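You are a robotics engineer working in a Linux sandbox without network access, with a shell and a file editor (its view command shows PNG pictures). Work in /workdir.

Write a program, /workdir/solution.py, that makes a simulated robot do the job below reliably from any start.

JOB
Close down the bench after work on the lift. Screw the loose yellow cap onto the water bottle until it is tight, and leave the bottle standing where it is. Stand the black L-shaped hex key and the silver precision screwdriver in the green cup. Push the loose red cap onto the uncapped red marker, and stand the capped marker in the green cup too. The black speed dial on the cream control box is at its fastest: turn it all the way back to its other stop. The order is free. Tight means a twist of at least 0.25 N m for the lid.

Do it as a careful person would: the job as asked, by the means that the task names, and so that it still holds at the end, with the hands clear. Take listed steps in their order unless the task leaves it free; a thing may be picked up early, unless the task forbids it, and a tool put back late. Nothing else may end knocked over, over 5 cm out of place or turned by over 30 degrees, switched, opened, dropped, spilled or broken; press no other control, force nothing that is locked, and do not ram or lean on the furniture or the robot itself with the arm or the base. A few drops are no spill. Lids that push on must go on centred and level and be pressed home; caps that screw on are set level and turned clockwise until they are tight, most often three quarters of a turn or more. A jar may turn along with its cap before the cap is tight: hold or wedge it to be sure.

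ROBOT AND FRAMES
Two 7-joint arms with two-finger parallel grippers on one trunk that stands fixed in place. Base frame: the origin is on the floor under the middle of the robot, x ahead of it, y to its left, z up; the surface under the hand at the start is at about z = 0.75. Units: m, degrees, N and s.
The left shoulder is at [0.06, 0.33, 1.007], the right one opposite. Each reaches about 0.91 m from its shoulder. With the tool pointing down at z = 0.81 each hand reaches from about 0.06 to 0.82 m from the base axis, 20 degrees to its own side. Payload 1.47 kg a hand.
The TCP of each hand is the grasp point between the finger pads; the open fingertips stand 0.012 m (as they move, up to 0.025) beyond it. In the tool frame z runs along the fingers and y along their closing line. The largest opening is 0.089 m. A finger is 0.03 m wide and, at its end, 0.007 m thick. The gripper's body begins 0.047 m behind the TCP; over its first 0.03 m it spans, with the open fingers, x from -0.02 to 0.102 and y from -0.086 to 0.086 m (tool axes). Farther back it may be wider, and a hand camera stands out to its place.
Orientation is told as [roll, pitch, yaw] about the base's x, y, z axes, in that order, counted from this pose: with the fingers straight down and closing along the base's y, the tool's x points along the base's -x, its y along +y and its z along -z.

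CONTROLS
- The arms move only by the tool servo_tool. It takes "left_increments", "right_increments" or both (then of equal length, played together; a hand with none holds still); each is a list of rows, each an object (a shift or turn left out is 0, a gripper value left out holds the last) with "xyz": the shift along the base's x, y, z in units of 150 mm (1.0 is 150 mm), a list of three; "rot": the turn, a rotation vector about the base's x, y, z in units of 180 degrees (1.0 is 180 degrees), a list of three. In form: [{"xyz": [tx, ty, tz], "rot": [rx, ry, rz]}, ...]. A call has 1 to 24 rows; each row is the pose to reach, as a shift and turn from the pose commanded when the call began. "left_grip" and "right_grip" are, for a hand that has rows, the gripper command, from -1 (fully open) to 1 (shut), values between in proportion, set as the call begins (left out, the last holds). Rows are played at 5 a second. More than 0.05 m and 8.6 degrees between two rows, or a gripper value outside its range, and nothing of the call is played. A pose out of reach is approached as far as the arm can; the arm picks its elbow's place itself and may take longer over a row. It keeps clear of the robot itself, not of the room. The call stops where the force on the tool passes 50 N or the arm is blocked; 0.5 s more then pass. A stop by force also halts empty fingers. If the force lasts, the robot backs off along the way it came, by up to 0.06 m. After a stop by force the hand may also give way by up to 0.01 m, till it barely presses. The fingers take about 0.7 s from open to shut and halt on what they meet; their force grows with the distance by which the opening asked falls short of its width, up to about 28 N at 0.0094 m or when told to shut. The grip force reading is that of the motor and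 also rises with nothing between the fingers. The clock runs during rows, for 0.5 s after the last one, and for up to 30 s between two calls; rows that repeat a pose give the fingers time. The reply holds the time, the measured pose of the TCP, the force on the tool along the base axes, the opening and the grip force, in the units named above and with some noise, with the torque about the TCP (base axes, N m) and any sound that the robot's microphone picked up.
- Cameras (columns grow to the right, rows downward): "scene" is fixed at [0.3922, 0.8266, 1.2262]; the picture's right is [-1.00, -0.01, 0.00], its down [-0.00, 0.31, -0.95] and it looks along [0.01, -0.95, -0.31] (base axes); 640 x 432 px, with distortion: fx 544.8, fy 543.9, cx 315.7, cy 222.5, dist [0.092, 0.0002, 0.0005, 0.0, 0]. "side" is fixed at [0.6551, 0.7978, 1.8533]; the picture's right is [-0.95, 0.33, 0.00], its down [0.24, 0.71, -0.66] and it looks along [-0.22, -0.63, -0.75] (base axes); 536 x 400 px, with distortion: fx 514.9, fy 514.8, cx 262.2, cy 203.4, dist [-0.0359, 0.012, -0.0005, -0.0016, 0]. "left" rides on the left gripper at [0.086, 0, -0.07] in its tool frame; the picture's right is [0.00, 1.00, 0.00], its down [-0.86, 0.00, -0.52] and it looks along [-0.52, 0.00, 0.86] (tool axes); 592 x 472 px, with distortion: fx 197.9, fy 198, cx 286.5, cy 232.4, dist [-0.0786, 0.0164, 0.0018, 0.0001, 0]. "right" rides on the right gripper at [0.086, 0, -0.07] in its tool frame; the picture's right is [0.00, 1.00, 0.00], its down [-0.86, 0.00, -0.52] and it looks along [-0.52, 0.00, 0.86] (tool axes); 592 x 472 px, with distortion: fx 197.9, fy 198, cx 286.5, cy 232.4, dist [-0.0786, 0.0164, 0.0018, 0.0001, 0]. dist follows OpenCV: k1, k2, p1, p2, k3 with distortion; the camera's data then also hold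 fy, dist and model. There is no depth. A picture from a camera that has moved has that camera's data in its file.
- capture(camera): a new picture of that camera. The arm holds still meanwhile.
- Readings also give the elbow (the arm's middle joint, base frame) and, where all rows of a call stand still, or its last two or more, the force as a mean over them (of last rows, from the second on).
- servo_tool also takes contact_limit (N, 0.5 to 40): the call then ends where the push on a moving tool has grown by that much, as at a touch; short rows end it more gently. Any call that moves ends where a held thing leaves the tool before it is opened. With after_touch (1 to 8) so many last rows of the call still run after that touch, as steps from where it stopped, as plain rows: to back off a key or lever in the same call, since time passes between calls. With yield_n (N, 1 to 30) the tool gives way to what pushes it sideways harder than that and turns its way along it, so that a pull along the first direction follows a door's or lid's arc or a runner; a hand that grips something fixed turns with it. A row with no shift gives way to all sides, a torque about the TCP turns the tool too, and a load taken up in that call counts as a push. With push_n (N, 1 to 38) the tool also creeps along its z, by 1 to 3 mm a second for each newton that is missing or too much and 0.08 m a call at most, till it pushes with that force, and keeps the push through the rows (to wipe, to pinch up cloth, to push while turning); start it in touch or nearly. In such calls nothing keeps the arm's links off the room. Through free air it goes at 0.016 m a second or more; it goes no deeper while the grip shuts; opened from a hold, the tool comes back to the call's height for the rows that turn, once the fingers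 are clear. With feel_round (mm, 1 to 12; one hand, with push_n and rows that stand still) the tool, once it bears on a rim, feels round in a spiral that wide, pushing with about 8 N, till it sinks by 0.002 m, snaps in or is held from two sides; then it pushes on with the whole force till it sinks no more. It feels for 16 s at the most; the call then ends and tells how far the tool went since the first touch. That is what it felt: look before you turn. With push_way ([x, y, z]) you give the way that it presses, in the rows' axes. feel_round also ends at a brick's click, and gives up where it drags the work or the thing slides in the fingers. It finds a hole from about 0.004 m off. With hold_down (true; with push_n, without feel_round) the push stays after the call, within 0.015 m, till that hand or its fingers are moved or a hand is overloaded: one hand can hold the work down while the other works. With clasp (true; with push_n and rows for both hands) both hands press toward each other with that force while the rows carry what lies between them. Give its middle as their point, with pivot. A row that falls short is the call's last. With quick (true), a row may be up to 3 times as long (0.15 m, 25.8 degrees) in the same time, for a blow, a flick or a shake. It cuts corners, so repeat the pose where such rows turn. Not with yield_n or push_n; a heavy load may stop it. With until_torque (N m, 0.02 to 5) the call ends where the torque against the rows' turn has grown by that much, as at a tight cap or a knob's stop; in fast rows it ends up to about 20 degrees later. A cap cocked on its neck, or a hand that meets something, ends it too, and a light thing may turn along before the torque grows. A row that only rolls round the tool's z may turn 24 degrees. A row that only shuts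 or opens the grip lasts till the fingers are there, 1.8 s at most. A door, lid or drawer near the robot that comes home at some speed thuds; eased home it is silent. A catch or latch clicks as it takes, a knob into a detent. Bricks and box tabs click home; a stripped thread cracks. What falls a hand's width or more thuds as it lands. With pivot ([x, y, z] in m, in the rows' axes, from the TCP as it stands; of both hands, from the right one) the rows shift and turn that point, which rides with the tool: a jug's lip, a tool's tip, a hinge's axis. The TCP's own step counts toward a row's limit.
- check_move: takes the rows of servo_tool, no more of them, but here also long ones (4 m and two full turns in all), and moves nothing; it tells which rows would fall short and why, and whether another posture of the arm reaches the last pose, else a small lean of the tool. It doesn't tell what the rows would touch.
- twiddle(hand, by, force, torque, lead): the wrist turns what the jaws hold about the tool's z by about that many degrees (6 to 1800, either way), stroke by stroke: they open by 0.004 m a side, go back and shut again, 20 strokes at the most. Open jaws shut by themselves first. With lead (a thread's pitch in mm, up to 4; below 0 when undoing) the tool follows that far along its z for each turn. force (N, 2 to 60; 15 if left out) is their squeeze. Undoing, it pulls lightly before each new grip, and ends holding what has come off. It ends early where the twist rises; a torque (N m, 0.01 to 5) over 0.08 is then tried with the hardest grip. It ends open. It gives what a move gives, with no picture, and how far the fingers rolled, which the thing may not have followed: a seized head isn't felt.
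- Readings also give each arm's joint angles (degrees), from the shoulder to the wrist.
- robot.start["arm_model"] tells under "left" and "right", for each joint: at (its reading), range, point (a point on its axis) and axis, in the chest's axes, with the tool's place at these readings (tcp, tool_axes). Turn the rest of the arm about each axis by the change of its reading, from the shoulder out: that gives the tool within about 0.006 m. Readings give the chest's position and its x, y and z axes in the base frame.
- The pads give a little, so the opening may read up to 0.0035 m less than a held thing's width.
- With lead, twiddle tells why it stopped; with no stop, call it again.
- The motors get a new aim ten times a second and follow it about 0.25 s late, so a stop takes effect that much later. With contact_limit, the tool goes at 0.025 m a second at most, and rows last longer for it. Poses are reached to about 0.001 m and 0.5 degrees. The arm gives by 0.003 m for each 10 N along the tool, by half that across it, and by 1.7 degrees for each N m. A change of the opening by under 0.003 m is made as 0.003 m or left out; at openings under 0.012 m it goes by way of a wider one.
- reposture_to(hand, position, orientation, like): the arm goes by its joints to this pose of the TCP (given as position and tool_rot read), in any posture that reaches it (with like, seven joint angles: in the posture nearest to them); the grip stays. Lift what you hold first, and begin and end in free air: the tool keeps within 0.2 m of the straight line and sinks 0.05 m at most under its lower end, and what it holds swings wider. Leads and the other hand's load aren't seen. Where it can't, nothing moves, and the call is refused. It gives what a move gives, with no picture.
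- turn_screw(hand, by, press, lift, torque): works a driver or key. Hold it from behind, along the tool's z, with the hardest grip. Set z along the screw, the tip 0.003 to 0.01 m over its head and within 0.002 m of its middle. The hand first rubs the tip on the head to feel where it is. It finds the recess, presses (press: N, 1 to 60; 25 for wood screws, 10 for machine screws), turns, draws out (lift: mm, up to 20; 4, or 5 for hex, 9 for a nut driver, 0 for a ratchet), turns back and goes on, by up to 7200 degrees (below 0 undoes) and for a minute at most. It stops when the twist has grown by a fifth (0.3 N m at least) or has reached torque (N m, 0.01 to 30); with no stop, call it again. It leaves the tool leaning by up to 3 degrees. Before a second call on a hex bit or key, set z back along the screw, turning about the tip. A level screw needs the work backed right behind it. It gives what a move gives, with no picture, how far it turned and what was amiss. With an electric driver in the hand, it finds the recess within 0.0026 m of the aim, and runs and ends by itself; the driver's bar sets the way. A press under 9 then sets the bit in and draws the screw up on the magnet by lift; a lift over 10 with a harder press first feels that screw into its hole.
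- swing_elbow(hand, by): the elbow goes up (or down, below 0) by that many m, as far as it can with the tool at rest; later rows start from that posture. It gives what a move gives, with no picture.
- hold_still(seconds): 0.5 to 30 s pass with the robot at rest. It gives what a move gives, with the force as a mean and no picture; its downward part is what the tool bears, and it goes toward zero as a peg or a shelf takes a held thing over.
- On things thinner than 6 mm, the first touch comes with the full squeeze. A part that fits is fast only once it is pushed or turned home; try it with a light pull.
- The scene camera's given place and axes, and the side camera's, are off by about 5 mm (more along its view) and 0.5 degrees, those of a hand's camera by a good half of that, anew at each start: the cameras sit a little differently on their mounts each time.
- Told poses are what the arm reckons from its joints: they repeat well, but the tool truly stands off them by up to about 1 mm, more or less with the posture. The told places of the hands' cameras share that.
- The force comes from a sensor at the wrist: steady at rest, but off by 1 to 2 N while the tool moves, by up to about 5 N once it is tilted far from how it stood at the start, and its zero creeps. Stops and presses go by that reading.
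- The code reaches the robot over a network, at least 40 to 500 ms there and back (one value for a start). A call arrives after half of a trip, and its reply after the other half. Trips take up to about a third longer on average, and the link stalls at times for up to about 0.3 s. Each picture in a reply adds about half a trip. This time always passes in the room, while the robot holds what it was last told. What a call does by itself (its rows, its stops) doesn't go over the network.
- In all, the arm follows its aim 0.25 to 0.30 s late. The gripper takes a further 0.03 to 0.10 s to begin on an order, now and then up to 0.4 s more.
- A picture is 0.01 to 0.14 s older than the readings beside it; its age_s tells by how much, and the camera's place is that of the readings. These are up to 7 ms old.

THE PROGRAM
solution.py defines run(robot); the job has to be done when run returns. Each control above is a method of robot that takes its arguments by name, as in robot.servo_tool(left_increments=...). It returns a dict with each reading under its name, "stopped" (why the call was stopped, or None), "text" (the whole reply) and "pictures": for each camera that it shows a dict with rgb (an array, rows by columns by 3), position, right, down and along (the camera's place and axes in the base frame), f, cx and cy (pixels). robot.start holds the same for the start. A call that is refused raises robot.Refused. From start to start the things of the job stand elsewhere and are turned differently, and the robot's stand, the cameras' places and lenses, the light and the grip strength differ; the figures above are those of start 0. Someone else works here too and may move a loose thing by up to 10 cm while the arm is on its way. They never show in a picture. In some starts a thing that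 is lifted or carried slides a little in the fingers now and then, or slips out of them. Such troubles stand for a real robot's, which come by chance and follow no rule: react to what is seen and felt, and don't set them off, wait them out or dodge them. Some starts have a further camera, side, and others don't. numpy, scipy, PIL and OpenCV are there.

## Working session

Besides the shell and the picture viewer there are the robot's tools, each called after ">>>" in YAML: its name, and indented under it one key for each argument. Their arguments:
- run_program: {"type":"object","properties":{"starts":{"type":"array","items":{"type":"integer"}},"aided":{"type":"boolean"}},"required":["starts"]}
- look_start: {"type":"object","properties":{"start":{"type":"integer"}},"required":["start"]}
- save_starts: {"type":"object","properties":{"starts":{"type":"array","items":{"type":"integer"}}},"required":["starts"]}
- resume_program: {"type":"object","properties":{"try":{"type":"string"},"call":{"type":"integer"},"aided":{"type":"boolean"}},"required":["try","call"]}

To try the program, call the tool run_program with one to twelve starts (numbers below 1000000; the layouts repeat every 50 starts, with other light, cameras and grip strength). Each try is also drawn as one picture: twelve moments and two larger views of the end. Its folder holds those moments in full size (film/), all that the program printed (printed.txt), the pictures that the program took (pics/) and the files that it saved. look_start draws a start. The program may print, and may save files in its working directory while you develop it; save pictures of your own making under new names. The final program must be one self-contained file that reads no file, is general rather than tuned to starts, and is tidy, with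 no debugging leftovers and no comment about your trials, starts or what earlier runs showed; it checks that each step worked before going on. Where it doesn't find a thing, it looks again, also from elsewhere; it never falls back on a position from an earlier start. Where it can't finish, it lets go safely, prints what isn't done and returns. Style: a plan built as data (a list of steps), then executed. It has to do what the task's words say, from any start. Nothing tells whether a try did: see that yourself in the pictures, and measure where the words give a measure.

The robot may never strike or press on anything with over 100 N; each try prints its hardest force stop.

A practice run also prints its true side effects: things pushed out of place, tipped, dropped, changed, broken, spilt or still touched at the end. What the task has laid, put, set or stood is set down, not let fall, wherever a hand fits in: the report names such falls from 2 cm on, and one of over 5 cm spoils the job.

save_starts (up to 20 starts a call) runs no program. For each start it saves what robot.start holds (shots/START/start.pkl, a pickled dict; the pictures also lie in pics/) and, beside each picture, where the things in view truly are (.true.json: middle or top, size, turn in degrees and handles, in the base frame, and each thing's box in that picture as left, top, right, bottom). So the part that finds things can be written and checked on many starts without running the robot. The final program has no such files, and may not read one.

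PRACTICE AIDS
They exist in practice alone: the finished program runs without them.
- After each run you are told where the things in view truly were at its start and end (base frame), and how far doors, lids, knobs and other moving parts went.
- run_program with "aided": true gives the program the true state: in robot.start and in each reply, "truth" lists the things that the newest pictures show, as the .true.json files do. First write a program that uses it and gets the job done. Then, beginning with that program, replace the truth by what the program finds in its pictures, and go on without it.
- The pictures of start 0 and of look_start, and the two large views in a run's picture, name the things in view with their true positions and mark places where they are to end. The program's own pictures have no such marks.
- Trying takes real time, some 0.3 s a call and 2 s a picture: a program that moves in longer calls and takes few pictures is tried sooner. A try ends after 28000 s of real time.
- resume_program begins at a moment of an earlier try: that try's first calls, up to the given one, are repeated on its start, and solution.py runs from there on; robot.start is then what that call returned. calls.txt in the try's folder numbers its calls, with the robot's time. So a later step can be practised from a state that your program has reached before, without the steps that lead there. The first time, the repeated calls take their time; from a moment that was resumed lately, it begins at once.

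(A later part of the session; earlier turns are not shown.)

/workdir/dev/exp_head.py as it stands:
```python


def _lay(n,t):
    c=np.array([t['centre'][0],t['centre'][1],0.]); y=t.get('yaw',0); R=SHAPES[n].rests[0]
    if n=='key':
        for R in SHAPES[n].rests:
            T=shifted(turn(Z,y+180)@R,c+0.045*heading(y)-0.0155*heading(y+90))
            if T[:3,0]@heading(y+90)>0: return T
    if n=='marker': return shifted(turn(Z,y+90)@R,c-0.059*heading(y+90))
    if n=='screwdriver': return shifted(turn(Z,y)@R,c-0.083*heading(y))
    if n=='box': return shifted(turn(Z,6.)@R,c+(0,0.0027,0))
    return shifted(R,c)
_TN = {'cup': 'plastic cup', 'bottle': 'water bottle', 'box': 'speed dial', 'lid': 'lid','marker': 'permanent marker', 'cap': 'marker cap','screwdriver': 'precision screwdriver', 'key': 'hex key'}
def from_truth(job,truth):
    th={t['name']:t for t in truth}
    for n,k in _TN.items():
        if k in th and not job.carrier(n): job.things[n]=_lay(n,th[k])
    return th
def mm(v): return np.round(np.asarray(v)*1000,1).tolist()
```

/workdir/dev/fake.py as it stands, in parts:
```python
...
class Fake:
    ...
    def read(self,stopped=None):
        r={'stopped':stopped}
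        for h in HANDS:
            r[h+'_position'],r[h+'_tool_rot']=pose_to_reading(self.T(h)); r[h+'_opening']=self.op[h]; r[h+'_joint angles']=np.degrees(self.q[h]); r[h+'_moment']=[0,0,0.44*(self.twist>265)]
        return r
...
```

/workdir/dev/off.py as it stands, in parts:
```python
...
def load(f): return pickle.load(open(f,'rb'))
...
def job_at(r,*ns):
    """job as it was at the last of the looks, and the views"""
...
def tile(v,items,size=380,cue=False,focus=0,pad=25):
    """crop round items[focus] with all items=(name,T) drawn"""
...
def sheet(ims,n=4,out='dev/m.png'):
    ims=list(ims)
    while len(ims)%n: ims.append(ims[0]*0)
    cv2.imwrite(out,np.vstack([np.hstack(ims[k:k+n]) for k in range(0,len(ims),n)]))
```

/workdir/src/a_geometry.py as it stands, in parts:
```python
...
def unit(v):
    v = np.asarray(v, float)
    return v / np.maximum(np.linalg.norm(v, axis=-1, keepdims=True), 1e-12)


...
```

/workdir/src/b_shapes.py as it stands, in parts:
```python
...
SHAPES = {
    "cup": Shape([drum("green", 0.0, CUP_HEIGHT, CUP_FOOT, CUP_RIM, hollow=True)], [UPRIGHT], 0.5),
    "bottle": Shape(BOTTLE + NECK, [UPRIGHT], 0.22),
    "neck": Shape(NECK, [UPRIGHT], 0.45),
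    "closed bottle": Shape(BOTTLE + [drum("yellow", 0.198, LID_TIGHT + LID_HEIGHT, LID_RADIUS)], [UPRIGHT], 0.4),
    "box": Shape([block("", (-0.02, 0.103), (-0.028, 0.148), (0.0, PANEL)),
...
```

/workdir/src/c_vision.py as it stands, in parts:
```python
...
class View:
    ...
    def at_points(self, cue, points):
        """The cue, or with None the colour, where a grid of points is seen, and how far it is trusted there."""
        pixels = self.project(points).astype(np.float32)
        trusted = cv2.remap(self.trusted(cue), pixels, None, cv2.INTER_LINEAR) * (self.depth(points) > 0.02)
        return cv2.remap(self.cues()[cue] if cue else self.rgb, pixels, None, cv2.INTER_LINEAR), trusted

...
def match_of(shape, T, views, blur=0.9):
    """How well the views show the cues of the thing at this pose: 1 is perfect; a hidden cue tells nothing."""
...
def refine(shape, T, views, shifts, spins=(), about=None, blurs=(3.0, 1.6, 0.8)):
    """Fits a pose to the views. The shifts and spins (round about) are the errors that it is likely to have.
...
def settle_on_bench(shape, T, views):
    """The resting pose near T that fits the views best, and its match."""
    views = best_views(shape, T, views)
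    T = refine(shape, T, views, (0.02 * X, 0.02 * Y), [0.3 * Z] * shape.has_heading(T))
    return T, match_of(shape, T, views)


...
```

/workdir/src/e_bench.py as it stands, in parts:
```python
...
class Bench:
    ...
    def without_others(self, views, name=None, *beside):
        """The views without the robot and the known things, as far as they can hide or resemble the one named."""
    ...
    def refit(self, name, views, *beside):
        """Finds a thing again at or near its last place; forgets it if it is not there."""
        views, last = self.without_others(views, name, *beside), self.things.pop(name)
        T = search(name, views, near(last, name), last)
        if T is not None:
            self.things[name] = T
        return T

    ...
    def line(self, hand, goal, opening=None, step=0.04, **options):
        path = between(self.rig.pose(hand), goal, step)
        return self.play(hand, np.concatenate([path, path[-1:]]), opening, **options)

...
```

View /workdir/dev/m.png

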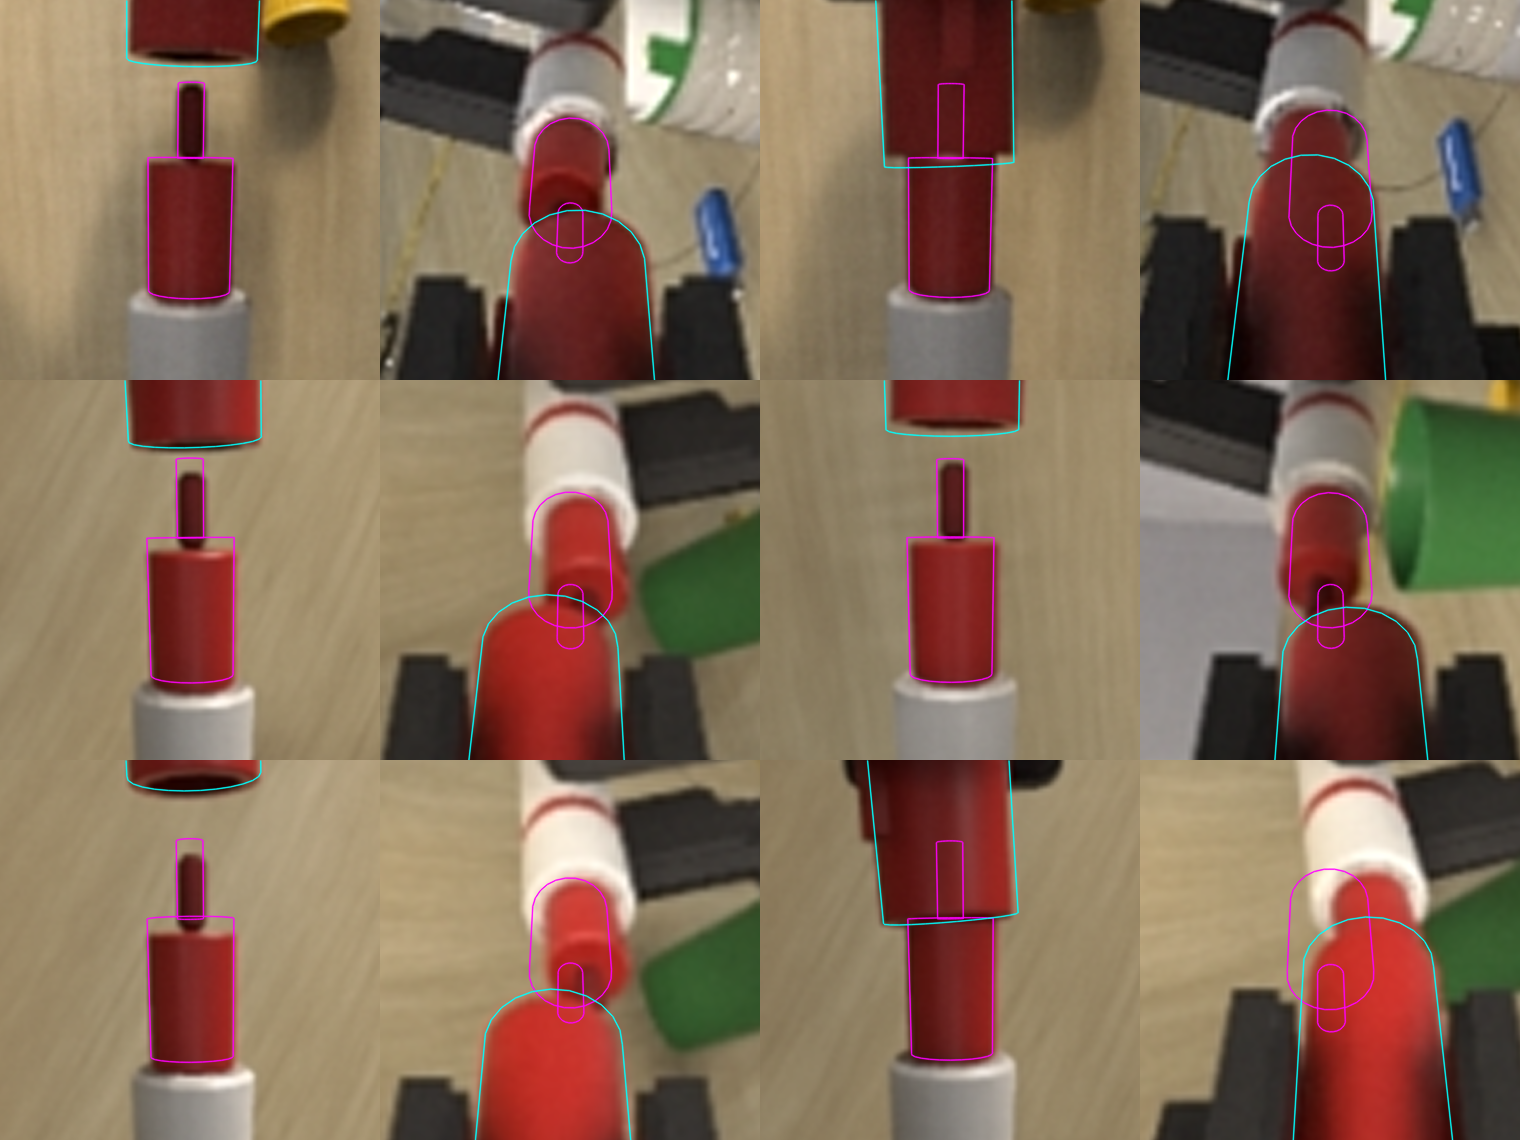

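```bash
cd /workdir; awk '$1>=441 && $1<=640' runs/017_start1/log.txt | grep -v "found\|clutter\|refit key\|close_in .* key" | cut -c1-220 | head -70
```

```text
441  1178 stand_in_cup capped marker
441  1178  aim_over_cup left
446  1198   load capped marker match 0.72 at [565.0, -154.0, 933.0] err [-1.0, 1.1, 0.1] tilt 7/10 grip [-3.1, -1.8, 131.4] [0.02, 0.01, -1.0]
446  1198   refit cup at [568.0, -153.0, 800.0] err [1.3, -1.1, 0.0] tilt 0/0
449  1209    . l 14 rows {'contact_limit': 2.0} -> [563.0, -147.4, 885.9] op 18.0 F [-0.2, -0.9, 1.0] M [0.11, -0.03, 0.0] stopped in row 13 (left hand): the force  []
452  1213  check_in_cup capped marker left
454  1218   refit cup at [566.0, -153.0, 800.0] err [-0.6, -0.5, 0.0] tilt 0/0
454  1218   in cup capped marker None (true [0.569, -0.162, 0.813])
454  1218   survey
462  1239      . repost r None [-1.0, 0.0, 1.0, -0.0, 0.0, 0.0, 0.0]
480  1285 stand_in_cup screwdriver
480  1285  take screwdriver
482  1301   close_in right screwdriver
483  1301    refit screwdriver at [375.0, -414.0, 759.0] err [1.3, 0.6, -0.2] dyaw -0.1
486  1306    refit screwdriver at [375.0, -419.0, 759.0] err [1.4, -4.1, -0.2] dyaw 0.2
489  1312     . r 1 rows {'right_grip': 1.0} -> [389.3, -466.6, 781.6] op 18.0 F [1.5, -0.5, 0.4] M [0.05, 0.17, 0.08] None  []
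490  1314  aim_over_cup right
493  1324   load screwdriver match 0.43 at [565.0, -158.0, 992.0] err [-0.1, 0.1, 1.7] tilt 3/86 grip [-37.6, 0.3, 3.2] [0.86, -0.0, 0.5]
495  1330   load screwdriver match 0.53 at [565.0, -158.0, 991.0] err [0.7, -0.1, 0.7] tilt 4/86 grip [-37.3, 0.4, 4.9] [0.87, -0.0, 0.49]
495  1330   refit cup at [567.0, -152.0, 800.0] err [0.2, -0.4, 0.0] tilt 0/0
497  1334    . r 24 rows {'contact_limit': 3.0} -> [575.6, -174.0, 1027.1] op 18.0 F [3.2, -0.6, 0.1] M [-0.02, 0.22, 0.32] stopped in row 6 (right hand): the force  []
498  1336  aim_over_cup right
503  1350   load screwdriver match 0.52 at [574.0, -169.0, 994.0] err [-2.3, 2.5, -1.3] tilt 9/78 grip [-38.4, 1.4, 8.7] [0.91, -0.02, 0.41]
503  1350   refit cup at [567.0, -152.0, 800.0] err [-0.1, -0.3, 0.0] tilt 0/0
505  1355    . r 24 rows {'contact_limit': 3.0} -> [586.5, -177.4, 1023.1] op 18.0 F [4.1, -0.7, -0.3] M [0.01, 0.25, 0.36] stopped in row 7 (right hand): the force  []
506  1357  aim_over_cup right
511  1371   load screwdriver match 0.59 at [575.0, -171.0, 996.0] err [-0.8, 1.4, -0.3] tilt 15/75 grip [-40.9, 1.8, 15.0] [0.97, -0.01, 0.24]
511  1371   refit cup at [568.0, -158.0, 800.0] err [1.9, -7.8, 0.0] tilt 0/0
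515  1384    . r 14 rows {'contact_limit': 2.0} -> [587.3, -186.9, 885.1] op 18.0 F [4.5, -0.5, 1.3] M [-0.04, 0.21, 0.55] stopped in row 12 (right hand): the forc  []
518  1389  check_in_cup screwdriver right
521  1400   refit cup at [580.0, -117.0, 800.0] err [-8.9, -19.8, 18.0] tilt 0/86
521  1400   in cup screwdriver at [583.0, -76.0, 833.0] err [-22.8, -39.6, 72.0] tilt 1/121
521  1400 close_bottle
521  1400  take lid
522  1405   close_in right lid
523  1405    refit lid at [590.0, -334.0, 757.0] err [1.2, -0.6, 0.5] tilt 0/0
526  1410    refit lid at [591.0, -334.0, 757.0] err [1.9, -0.5, 0.5] tilt 0/0
529  1417     . r 1 rows {'right_grip': 1.0} -> [591.1, -333.8, 780.3] op 31.3 F [0.2, -0.3, 0.0] M [0.07, 0.01, 0.01] None  []
530  1418  hold_bottle left
533  1429   refit bottle at [400.0, -149.0, 856.0] err [-0.3, -0.2, 0.5] tilt 0/0
533  1429   neck at [400.0, -149.0, 856.0] err [-0.3, -0.2, 0.5] tilt 0/0
535  1435   neck at [400.0, -147.0, 856.0] err [0.2, 1.6, 0.5] tilt 0/0
537  1440   neck at [400.0, -148.0, 856.0] err [-0.2, 0.7, 0.5] tilt 0/0
539  1445   neck at [400.0, -148.0, 856.0] err [-0.0, 1.3, 0.5] tilt 0/0
542  1453     . l 1 rows {'left_grip': 1.0} -> [404.2, -142.2, 873.3] op 59.2 F [0.4, -2.1, 0.2] M [-0.18, 0.08, -0.16] None  []
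542  1453  seat_lid right
546  1461   neck at [400.0, -148.0, 856.0] err [1.0, 2.3, -0.5] tilt 0/0
546  1461   load lid match 0.63 at [400.0, -147.0, 984.0] err [-0.5, 0.7, -0.5] tilt 1/0 grip [0.3, -0.2, 31.1] [0.02, 0.0, -1.0]
549  1464   neck at [398.0, -150.0, 856.0] err [-1.2, 0.5, -0.5] tilt 0/0
549  1464   load lid match 0.65 at [400.0, -147.0, 972.0] err [-0.8, 0.6, -1.2] tilt 0/1 grip [0.4, 0.2, 31.4] [0.02, -0.0, -1.0]
552  1467   neck at [402.0, -145.0, 856.0] err [2.5, 5.5, -0.5] tilt 0/0
552  1467   load lid match 0.64 at [398.0, -150.0, 972.0] err [-0.2, 1.0, -1.2] tilt 1/1 grip [0.3, 0.3, 31.2] [0.01, 0.0, -1.0]
554  1473     . r 13 rows {'contact_limit': 3.0} -> [402.1, -144.3, 993.4] op 31.3 F [-0.3, -0.1, 0.6] M [0.03, -0.03, 0.0] stopped in row 7 (right hand): the force  []
554  1473   sits False [0.3, 1.1, 212.2] tilt 0.4
555  1490     . r 1 rows {'push_n': 8.0, 'push_way': [-0.0, -0.0, -1.0], 'feel_round': 4.0} -> [402.1, -145.6, 993.2] op 31.3 F [-0.1, 1.8, 7.7] M [0.0, -0.01, -0.01] None  []
557  1490   neck at [402.0, -145.0, 856.0] err [2.5, 5.5, -0.5] tilt 0/0
557  1490   load lid match 0.62 at [402.0, -145.0, 969.0] err [-1.1, 0.5, -1.1] tilt 1/0 grip [0.4, 0.5, 30.8] [0.02, 0.01, -1.0]
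557  1490   sits False [0.5, 0.0, 212.4] tilt 0.5
560  1494   neck at [402.0, -145.0, 856.0] err [2.5, 4.5, -0.5] tilt 0/0
560  1494   load lid match 0.65 at [401.0, -146.0, 977.0] err [-0.1, 1.3, -1.2] tilt 1/0 grip [0.3, 0.5, 31.7] [0.02, 0.01, -1.0]
563  1496   neck at [402.0, -145.0, 856.0] err [2.5, 4.5, -0.5] tilt 0/0
563  1496   load lid match 0.64 at [402.0, -145.0, 972.0] err [-0.5, 1.2, -1.8] tilt 0/1 grip [0.3, 0.7, 31.9] [0.03, 0.01, -1.0]
565  1501     . r 13 rows {'contact_limit': 3.0} -> [402.4, -145.9, 993.4] op 31.3 F [0.0, -0.3, 0.3] M [0.05, 0.02, 0.0] stopped in row 6 (right hand): the force  []
565  1501   sits False [0.4, 0.1, 211.6] tilt 0.2
566  1516     . r 1 rows {'push_n': 8.0, 'push_way': [-0.0, -0.0, -1.0], 'feel_round': 4.0} -> [399.0, -148.9, 987.0] op 31.3 F [0.7, -0.5, 0.7] M [0.07, 0.03, 0.02] stopped in row 1 (right hand): it sank a  []
568  1516   neck at [402.0, -145.0, 856.0] err [2.5, 4.5, -0.5] tilt 0/0
568  1516   load lid match 0.57 at [400.0, -146.0, 960.0] err [0.7, 3.2, -2.9] tilt 1/0 grip [0.1, 2.6, 33.4] [0.04, 0.02, -1.0]
568  1516   sits True [-1.8, -1.3, 203.6] tilt 0.8
570  1518  lid on neck at [402.0, -143.0, 962.0] err [3.4, 6.0, -0.7] tilt 1/0
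570  1518  sits True [0.9, 1.4, 205.8] tilt 1.0
```

View /workdir/runs/017_start1/film.png

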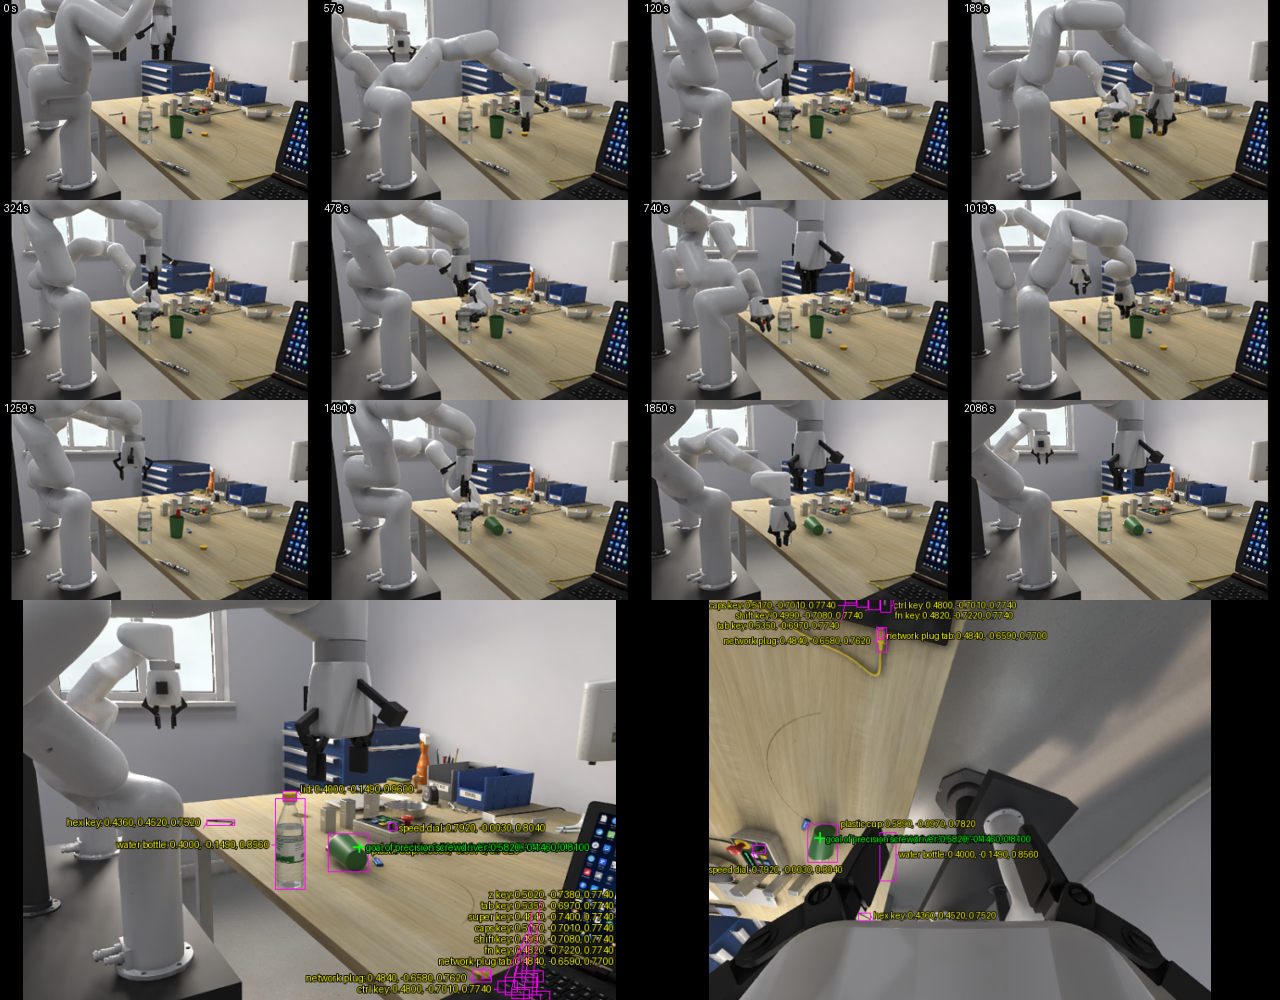

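```bash
cd /workdir; awk '$1>=200 && $1<=284' runs/017_start0/log.txt | grep -v "found\|clutter" | cut -c1-220 | head -50; python - <<'E'
import pickle,glob
last=None
for f in sorted(glob.glob('/workdir/runs/017_start0/s*.pkl')):
    t=pickle.load(open(f,'rb'))['truth']
    cur=[(k[:10],t[k]['centre'],t[k].get('tilt')) for k in ('plastic cup','hex key','permanent marker','precision screwdriver') if k in t]
    if int(f[-7:-4])>200 and cur!=last: print(f[-7:-4],cur)
    last=cur
E
```

```text
200   466   load marker match 0.79 at [493.0, 159.0, 908.0] err [1.4, 2.7, 4.8] dyaw -83.1 grip [-41.5, 0.2, 11.5] [0.99, -0.0, 0.16]
200   466   load cap match 0.80 at [498.0, 205.0, 913.0] err [2.2, -2.9, -0.9] dyaw -141.8 grip [-5.0, 0.1, 51.0] [0.08, -0.0, -1.0]
200   466   cap in marker frame [-3.1, -4.4, 82.8] [0.074, -0.008, 0.997]
200   466  keep_capped_marker right left
202   471 stand_in_cup capped marker
202   471  aim_over_cup left
206   484   load capped marker match 0.83 at [435.0, -17.0, 940.0] err [0.5, 0.9, 1.6] tilt 6/8 grip [-4.6, 1.9, 134.6] [0.06, -0.02, -1.0]
206   484   refit cup at [440.0, -17.0, 800.0] err [0.7, -0.2, 0.0] tilt 0/0
209   493    . l 14 rows {'contact_limit': 2.0} -> [434.4, -30.4, 890.3] op 19.9 F [0.1, 0.1, 1.0] M [-0.03, -0.01, 0.0] stopped in row 11 (left hand): the force  []
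212   497  check_in_cup capped marker left
215   506   refit cup at [446.0, -9.0, 800.0] err [0.1, 0.6, 0.0] tilt 0/0
215   506   in cup capped marker at [440.0, -15.0, 815.0] err [2.5, 3.4, 1.9] tilt 2/0
215   506 stand_in_cup screwdriver
215   506  take screwdriver
216   520   close_in left screwdriver
217   520    refit screwdriver at [410.0, -153.0, 759.0] err [1.2, -1.5, -0.2] dyaw 0.1
220   524    refit screwdriver at [457.0, -79.0, 759.0] err [53.8, 26.3, -0.2] dyaw 179.0
223   547   close_in left screwdriver
224   547    refit screwdriver at [446.0, -84.0, 759.0] err [42.9, 21.0, -0.2] dyaw -179.8
227   551    refit screwdriver at [438.0, -87.0, 759.0] err [35.3, 17.5, -0.2] dyaw -179.2
230   556     . l 1 rows {'left_grip': 1.0} -> [388.8, -116.1, 781.9] op 16.0 F [0.0, 0.6, 0.1] M [-0.08, -0.02, -0.05] None  []
231   558  aim_over_cup left
234   567   load screwdriver match 0.57 at [465.0, -4.0, 999.0] err [-1.2, -3.9, -33.4] tilt 8/94 grip [-24.6, -0.9, -13.4] [0.63, 0.0, 0.78]
234   567   refit cup at [448.0, -10.0, 800.0] err [1.6, 0.3, 0.0] tilt 0/0
241   584  check_in_cup screwdriver left
244   593   refit cup at [447.0, -10.0, 800.0] err [0.6, -0.2, 0.0] tilt 0/0
244   593   in cup screwdriver at [462.0, -4.0, 830.0] err [7.0, 4.5, -6.5] tilt 7/97
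244   593 close_bottle
244   593  take lid
244   593   find_mouth lid
247   606    refit lid at [506.0, 310.0, 766.0] err [0.3, -0.2, 0.0] dyaw -1.6
247   606    hollowness 0.01
247   606    TROUBLE could not look at the ends of the lid
247   606   TROUBLE could not look at the ends of the lid
247   606  TROUBLE could not look at the ends of the lid
247   606 recover
248   607 close_bottle
248   607  take lid
248   607   find_mouth lid
250   611    refit lid at [506.0, 319.0, 756.0] err [0.2, 9.4, -9.5] tilt 0/90
250   611    hollowness 0.11
252   615    refit lid at [506.0, 310.0, 766.0] err [0.5, 0.4, 0.0] dyaw 1.5
252   615    hollowness 0.00
252   615   mouth lid [-0.13, 0.99, 0.0] {'name': 'lid', 'centre': [0.506, 0.31, 0.766], 'size': [0.032, 0.032, 0.013], 'yaw': 6.0, 'tilt': 90, 'foot_top_z': [0.749, 0.783]}
252   615   take lid
253   619    close_in left lid
254   619     refit lid at [506.0, 310.0, 766.0] err [0.0, 0.1, 0.0] dyaw -0.6
257   623     refit lid at [506.0, 311.0, 766.0] err [0.2, 0.8, 0.0] dyaw 0.6
260   628      . l 1 rows {'left_grip': 1.0} -> [504.1, 328.6, 779.0] op 31.2 F [-0.2, 0.4, -0.4] M [-0.09, -0.05, 0.01] None  []
261   630   set_down left
206 [('plastic cu', [0.439, -0.017, 0.8], 0), ('hex key', [0.433, -0.006, 0.801], 74), ('permanent ', [0.435, -0.018, 0.938], 8), ('precision ', [0.409, -0.152, 0.759], 1)]
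210 [('plastic cu', [0.446, -0.01, 0.8], 0), ('hex key', [0.44, 0.002, 0.801], 73), ('permanent ', [0.436, -0.024, 0.814], 6), ('precision ', [0.409, -0.152, 0.759], 1)]
215 [('plastic cu', [0.446, -0.01, 0.8], 0), ('hex key', [0.44, 0.002, 0.801], 73), ('permanent ', [0.437, -0.018, 0.813], 0), ('precision ', [0.409, -0.152, 0.759], 1)]
220 [('plastic cu', [0.446, -0.01, 0.8], 0), ('hex key', [0.44, 0.002, 0.801], 73), ('permanent ', [0.437, -0.018, 0.813], 0), ('precision ', [0.403, -0.105, 0.759], 148)]
234 [('plastic cu', [0.446, -0.01, 0.8], 0), ('hex key', [0.44, 0.002, 0.801], 73), ('permanent ', [0.437, -0.018, 0.813], 0), ('precision ', [0.466, 0.0, 1.032], 94)]
239 [('plastic cu', [0.446, -0.01, 0.8], 0), ('hex key', [0.442, 0.005, 0.8], 66), ('permanent ', [0.426, -0.014, 0.814], 7), ('precision ', [0.472, 0.004, 0.863], 109)]
244 [('plastic cu', [0.446, -0.01, 0.8], 0), ('hex key', [0.442, 0.004, 0.8], 67), ('permanent ', [0.431, -0.017, 0.813], 0), ('precision ', [0.455, -0.008, 0.837], 97)]
900 []
```

```bash
cd /workdir; cat > dev/t1.py <<'E'
exec(open('dev/off.py').read())
ims=[];cs=[]
rundir=lambda r:'runs/017_start0'
for n in (217,220,224,227):
    job,vs=job_at(17,n); Tt=_lay('screwdriver',job.truth['precision screwdriver']); T=job.refit('screwdriver',vs)
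    v=job.without_others(vs,'screwdriver')[0]; sh=SHAPES['screwdriver']
    print(n,job.truth['precision screwdriver'],match_of(sh,Tt,[v]),T is not None and match_of(sh,T,[v]),settle_on_bench(sh,Tt,[v])[1])
    it=[('screwdriver',Tt)]+([('screwdriver',T)] if T is not None else [])
    ims.append(tile(v,it,pad=70)); cs.append(tile(v,it,pad=70,cue=True))
sheet(ims+cs)
E
python dev/t1.py
```

```text
217 {'name': 'precision screwdriver', 'centre': [0.409, -0.152, 0.759], 'size': [0.166, 0.018, 0.018], 'yaw': -161.0, 'tilt': 1, 'foot_top_z': [0.748, 0.769]} 0.7913676473993815 0.7900729166003012 0.7898002852277299
220 {'name': 'precision screwdriver', 'centre': [0.403, -0.105, 0.759], 'size': [0.166, 0.018, 0.018], 'yaw': -151.0, 'tilt': 148, 'foot_top_z': [0.745, 0.772]} 0.7580468278600065 0.7806531343451718 0.7745795236850727
224 {'name': 'precision screwdriver', 'centre': [0.403, -0.105, 0.759], 'size': [0.166, 0.018, 0.018], 'yaw': -151.0, 'tilt': 148, 'foot_top_z': [0.745, 0.772]} 0.7666272060144994 0.7440036386530081 0.7633958638349482
227 {'name': 'precision screwdriver', 'centre': [0.403, -0.105, 0.759], 'size': [0.166, 0.018, 0.018], 'yaw': -151.0, 'tilt': 148, 'foot_top_z': [0.745, 0.772]} 0.7633444170583497 0.7661290295667966 0.7604352349891156
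```

View /workdir/dev/m.png

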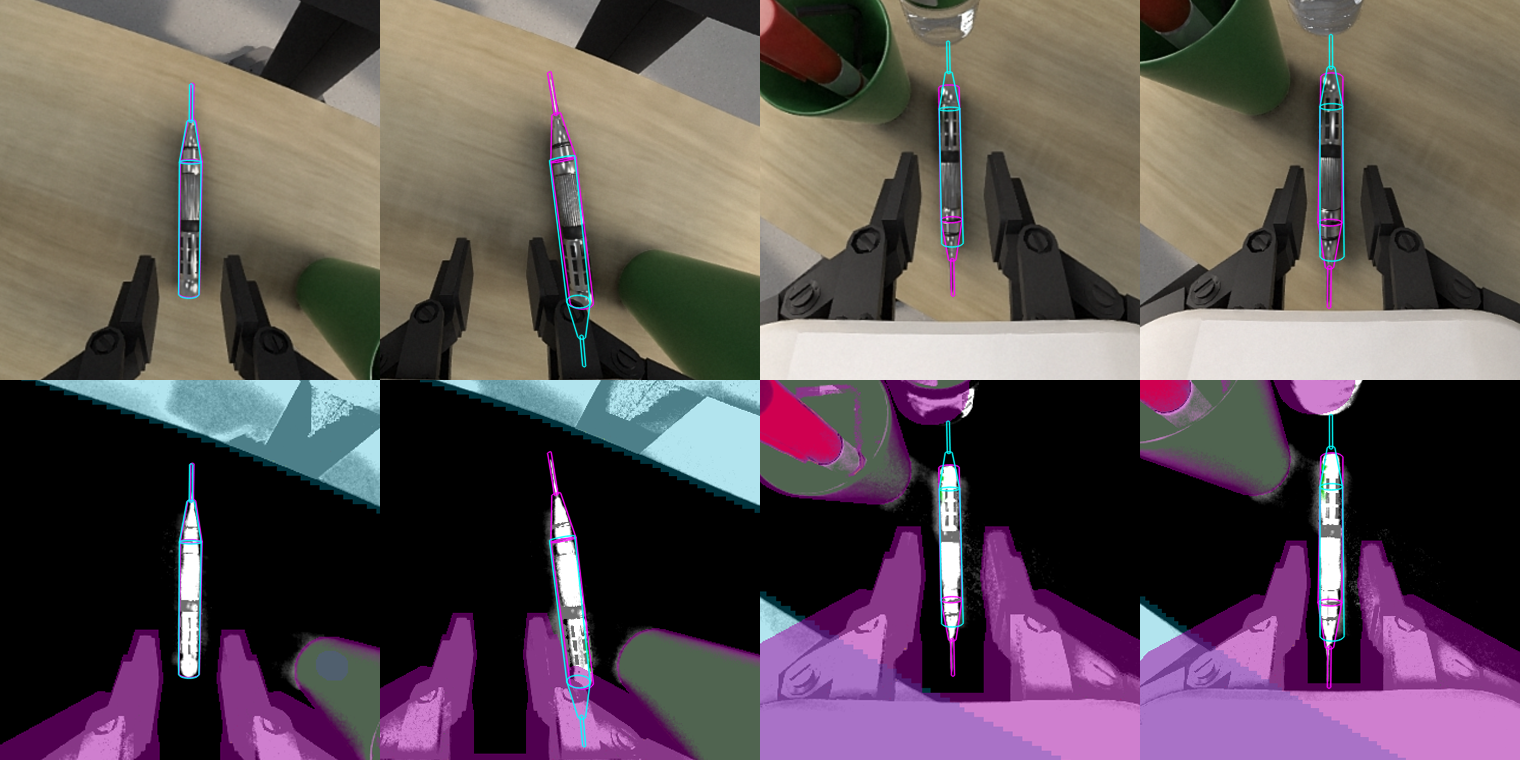

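```bash
cd /workdir; cat > dev/t1.py <<'E'
exec(open('dev/off.py').read())
rows=[]
for d,ns in (('runs/017_start0',(217,220,224,227,6)),('runs/017_start1',(483,486,4))):
  rundir=lambda r:d
  for n in ns:
    if not glob.glob(d+'/s%03d.pkl'%n): continue
    job,vs=job_at(17,n); Tt=_lay('screwdriver',job.truth['precision screwdriver']); v=vs[0]
    Tt=refine(SHAPES['screwdriver'],Tt,job.without_others(vs,'screwdriver'),[0.003*Tt[:3,0]],[0.02*Z])
    z,x=np.meshgrid(np.arange(-0.01,0.175,0.000125),np.arange(-0.011,0.011,0.000125))
    y=np.sqrt(np.maximum(np.interp(z,(0,.107,.138,.139),(.0085,.0085,.003,.001))**2-x**2,0))*0
    side=unit(np.cross(Z,Tt[:3,2])); g=Tt[:3,3]+z[...,None]*Tt[:3,2]+x[...,None]*side
    im=np.clip(v.at_points(None,g)[0][...,::-1]*1.3,0,255).astype(np.uint8).copy()
    for k in range(0,171,10): cv2.line(im,(80+k*8,0),(80+k*8,14 if k%50 else 28),(0,0,255),1)
    rows.append(im)
cv2.imwrite('dev/m.png',np.vstack(rows))
E
python dev/t1.py
```

```text
(no output)
```

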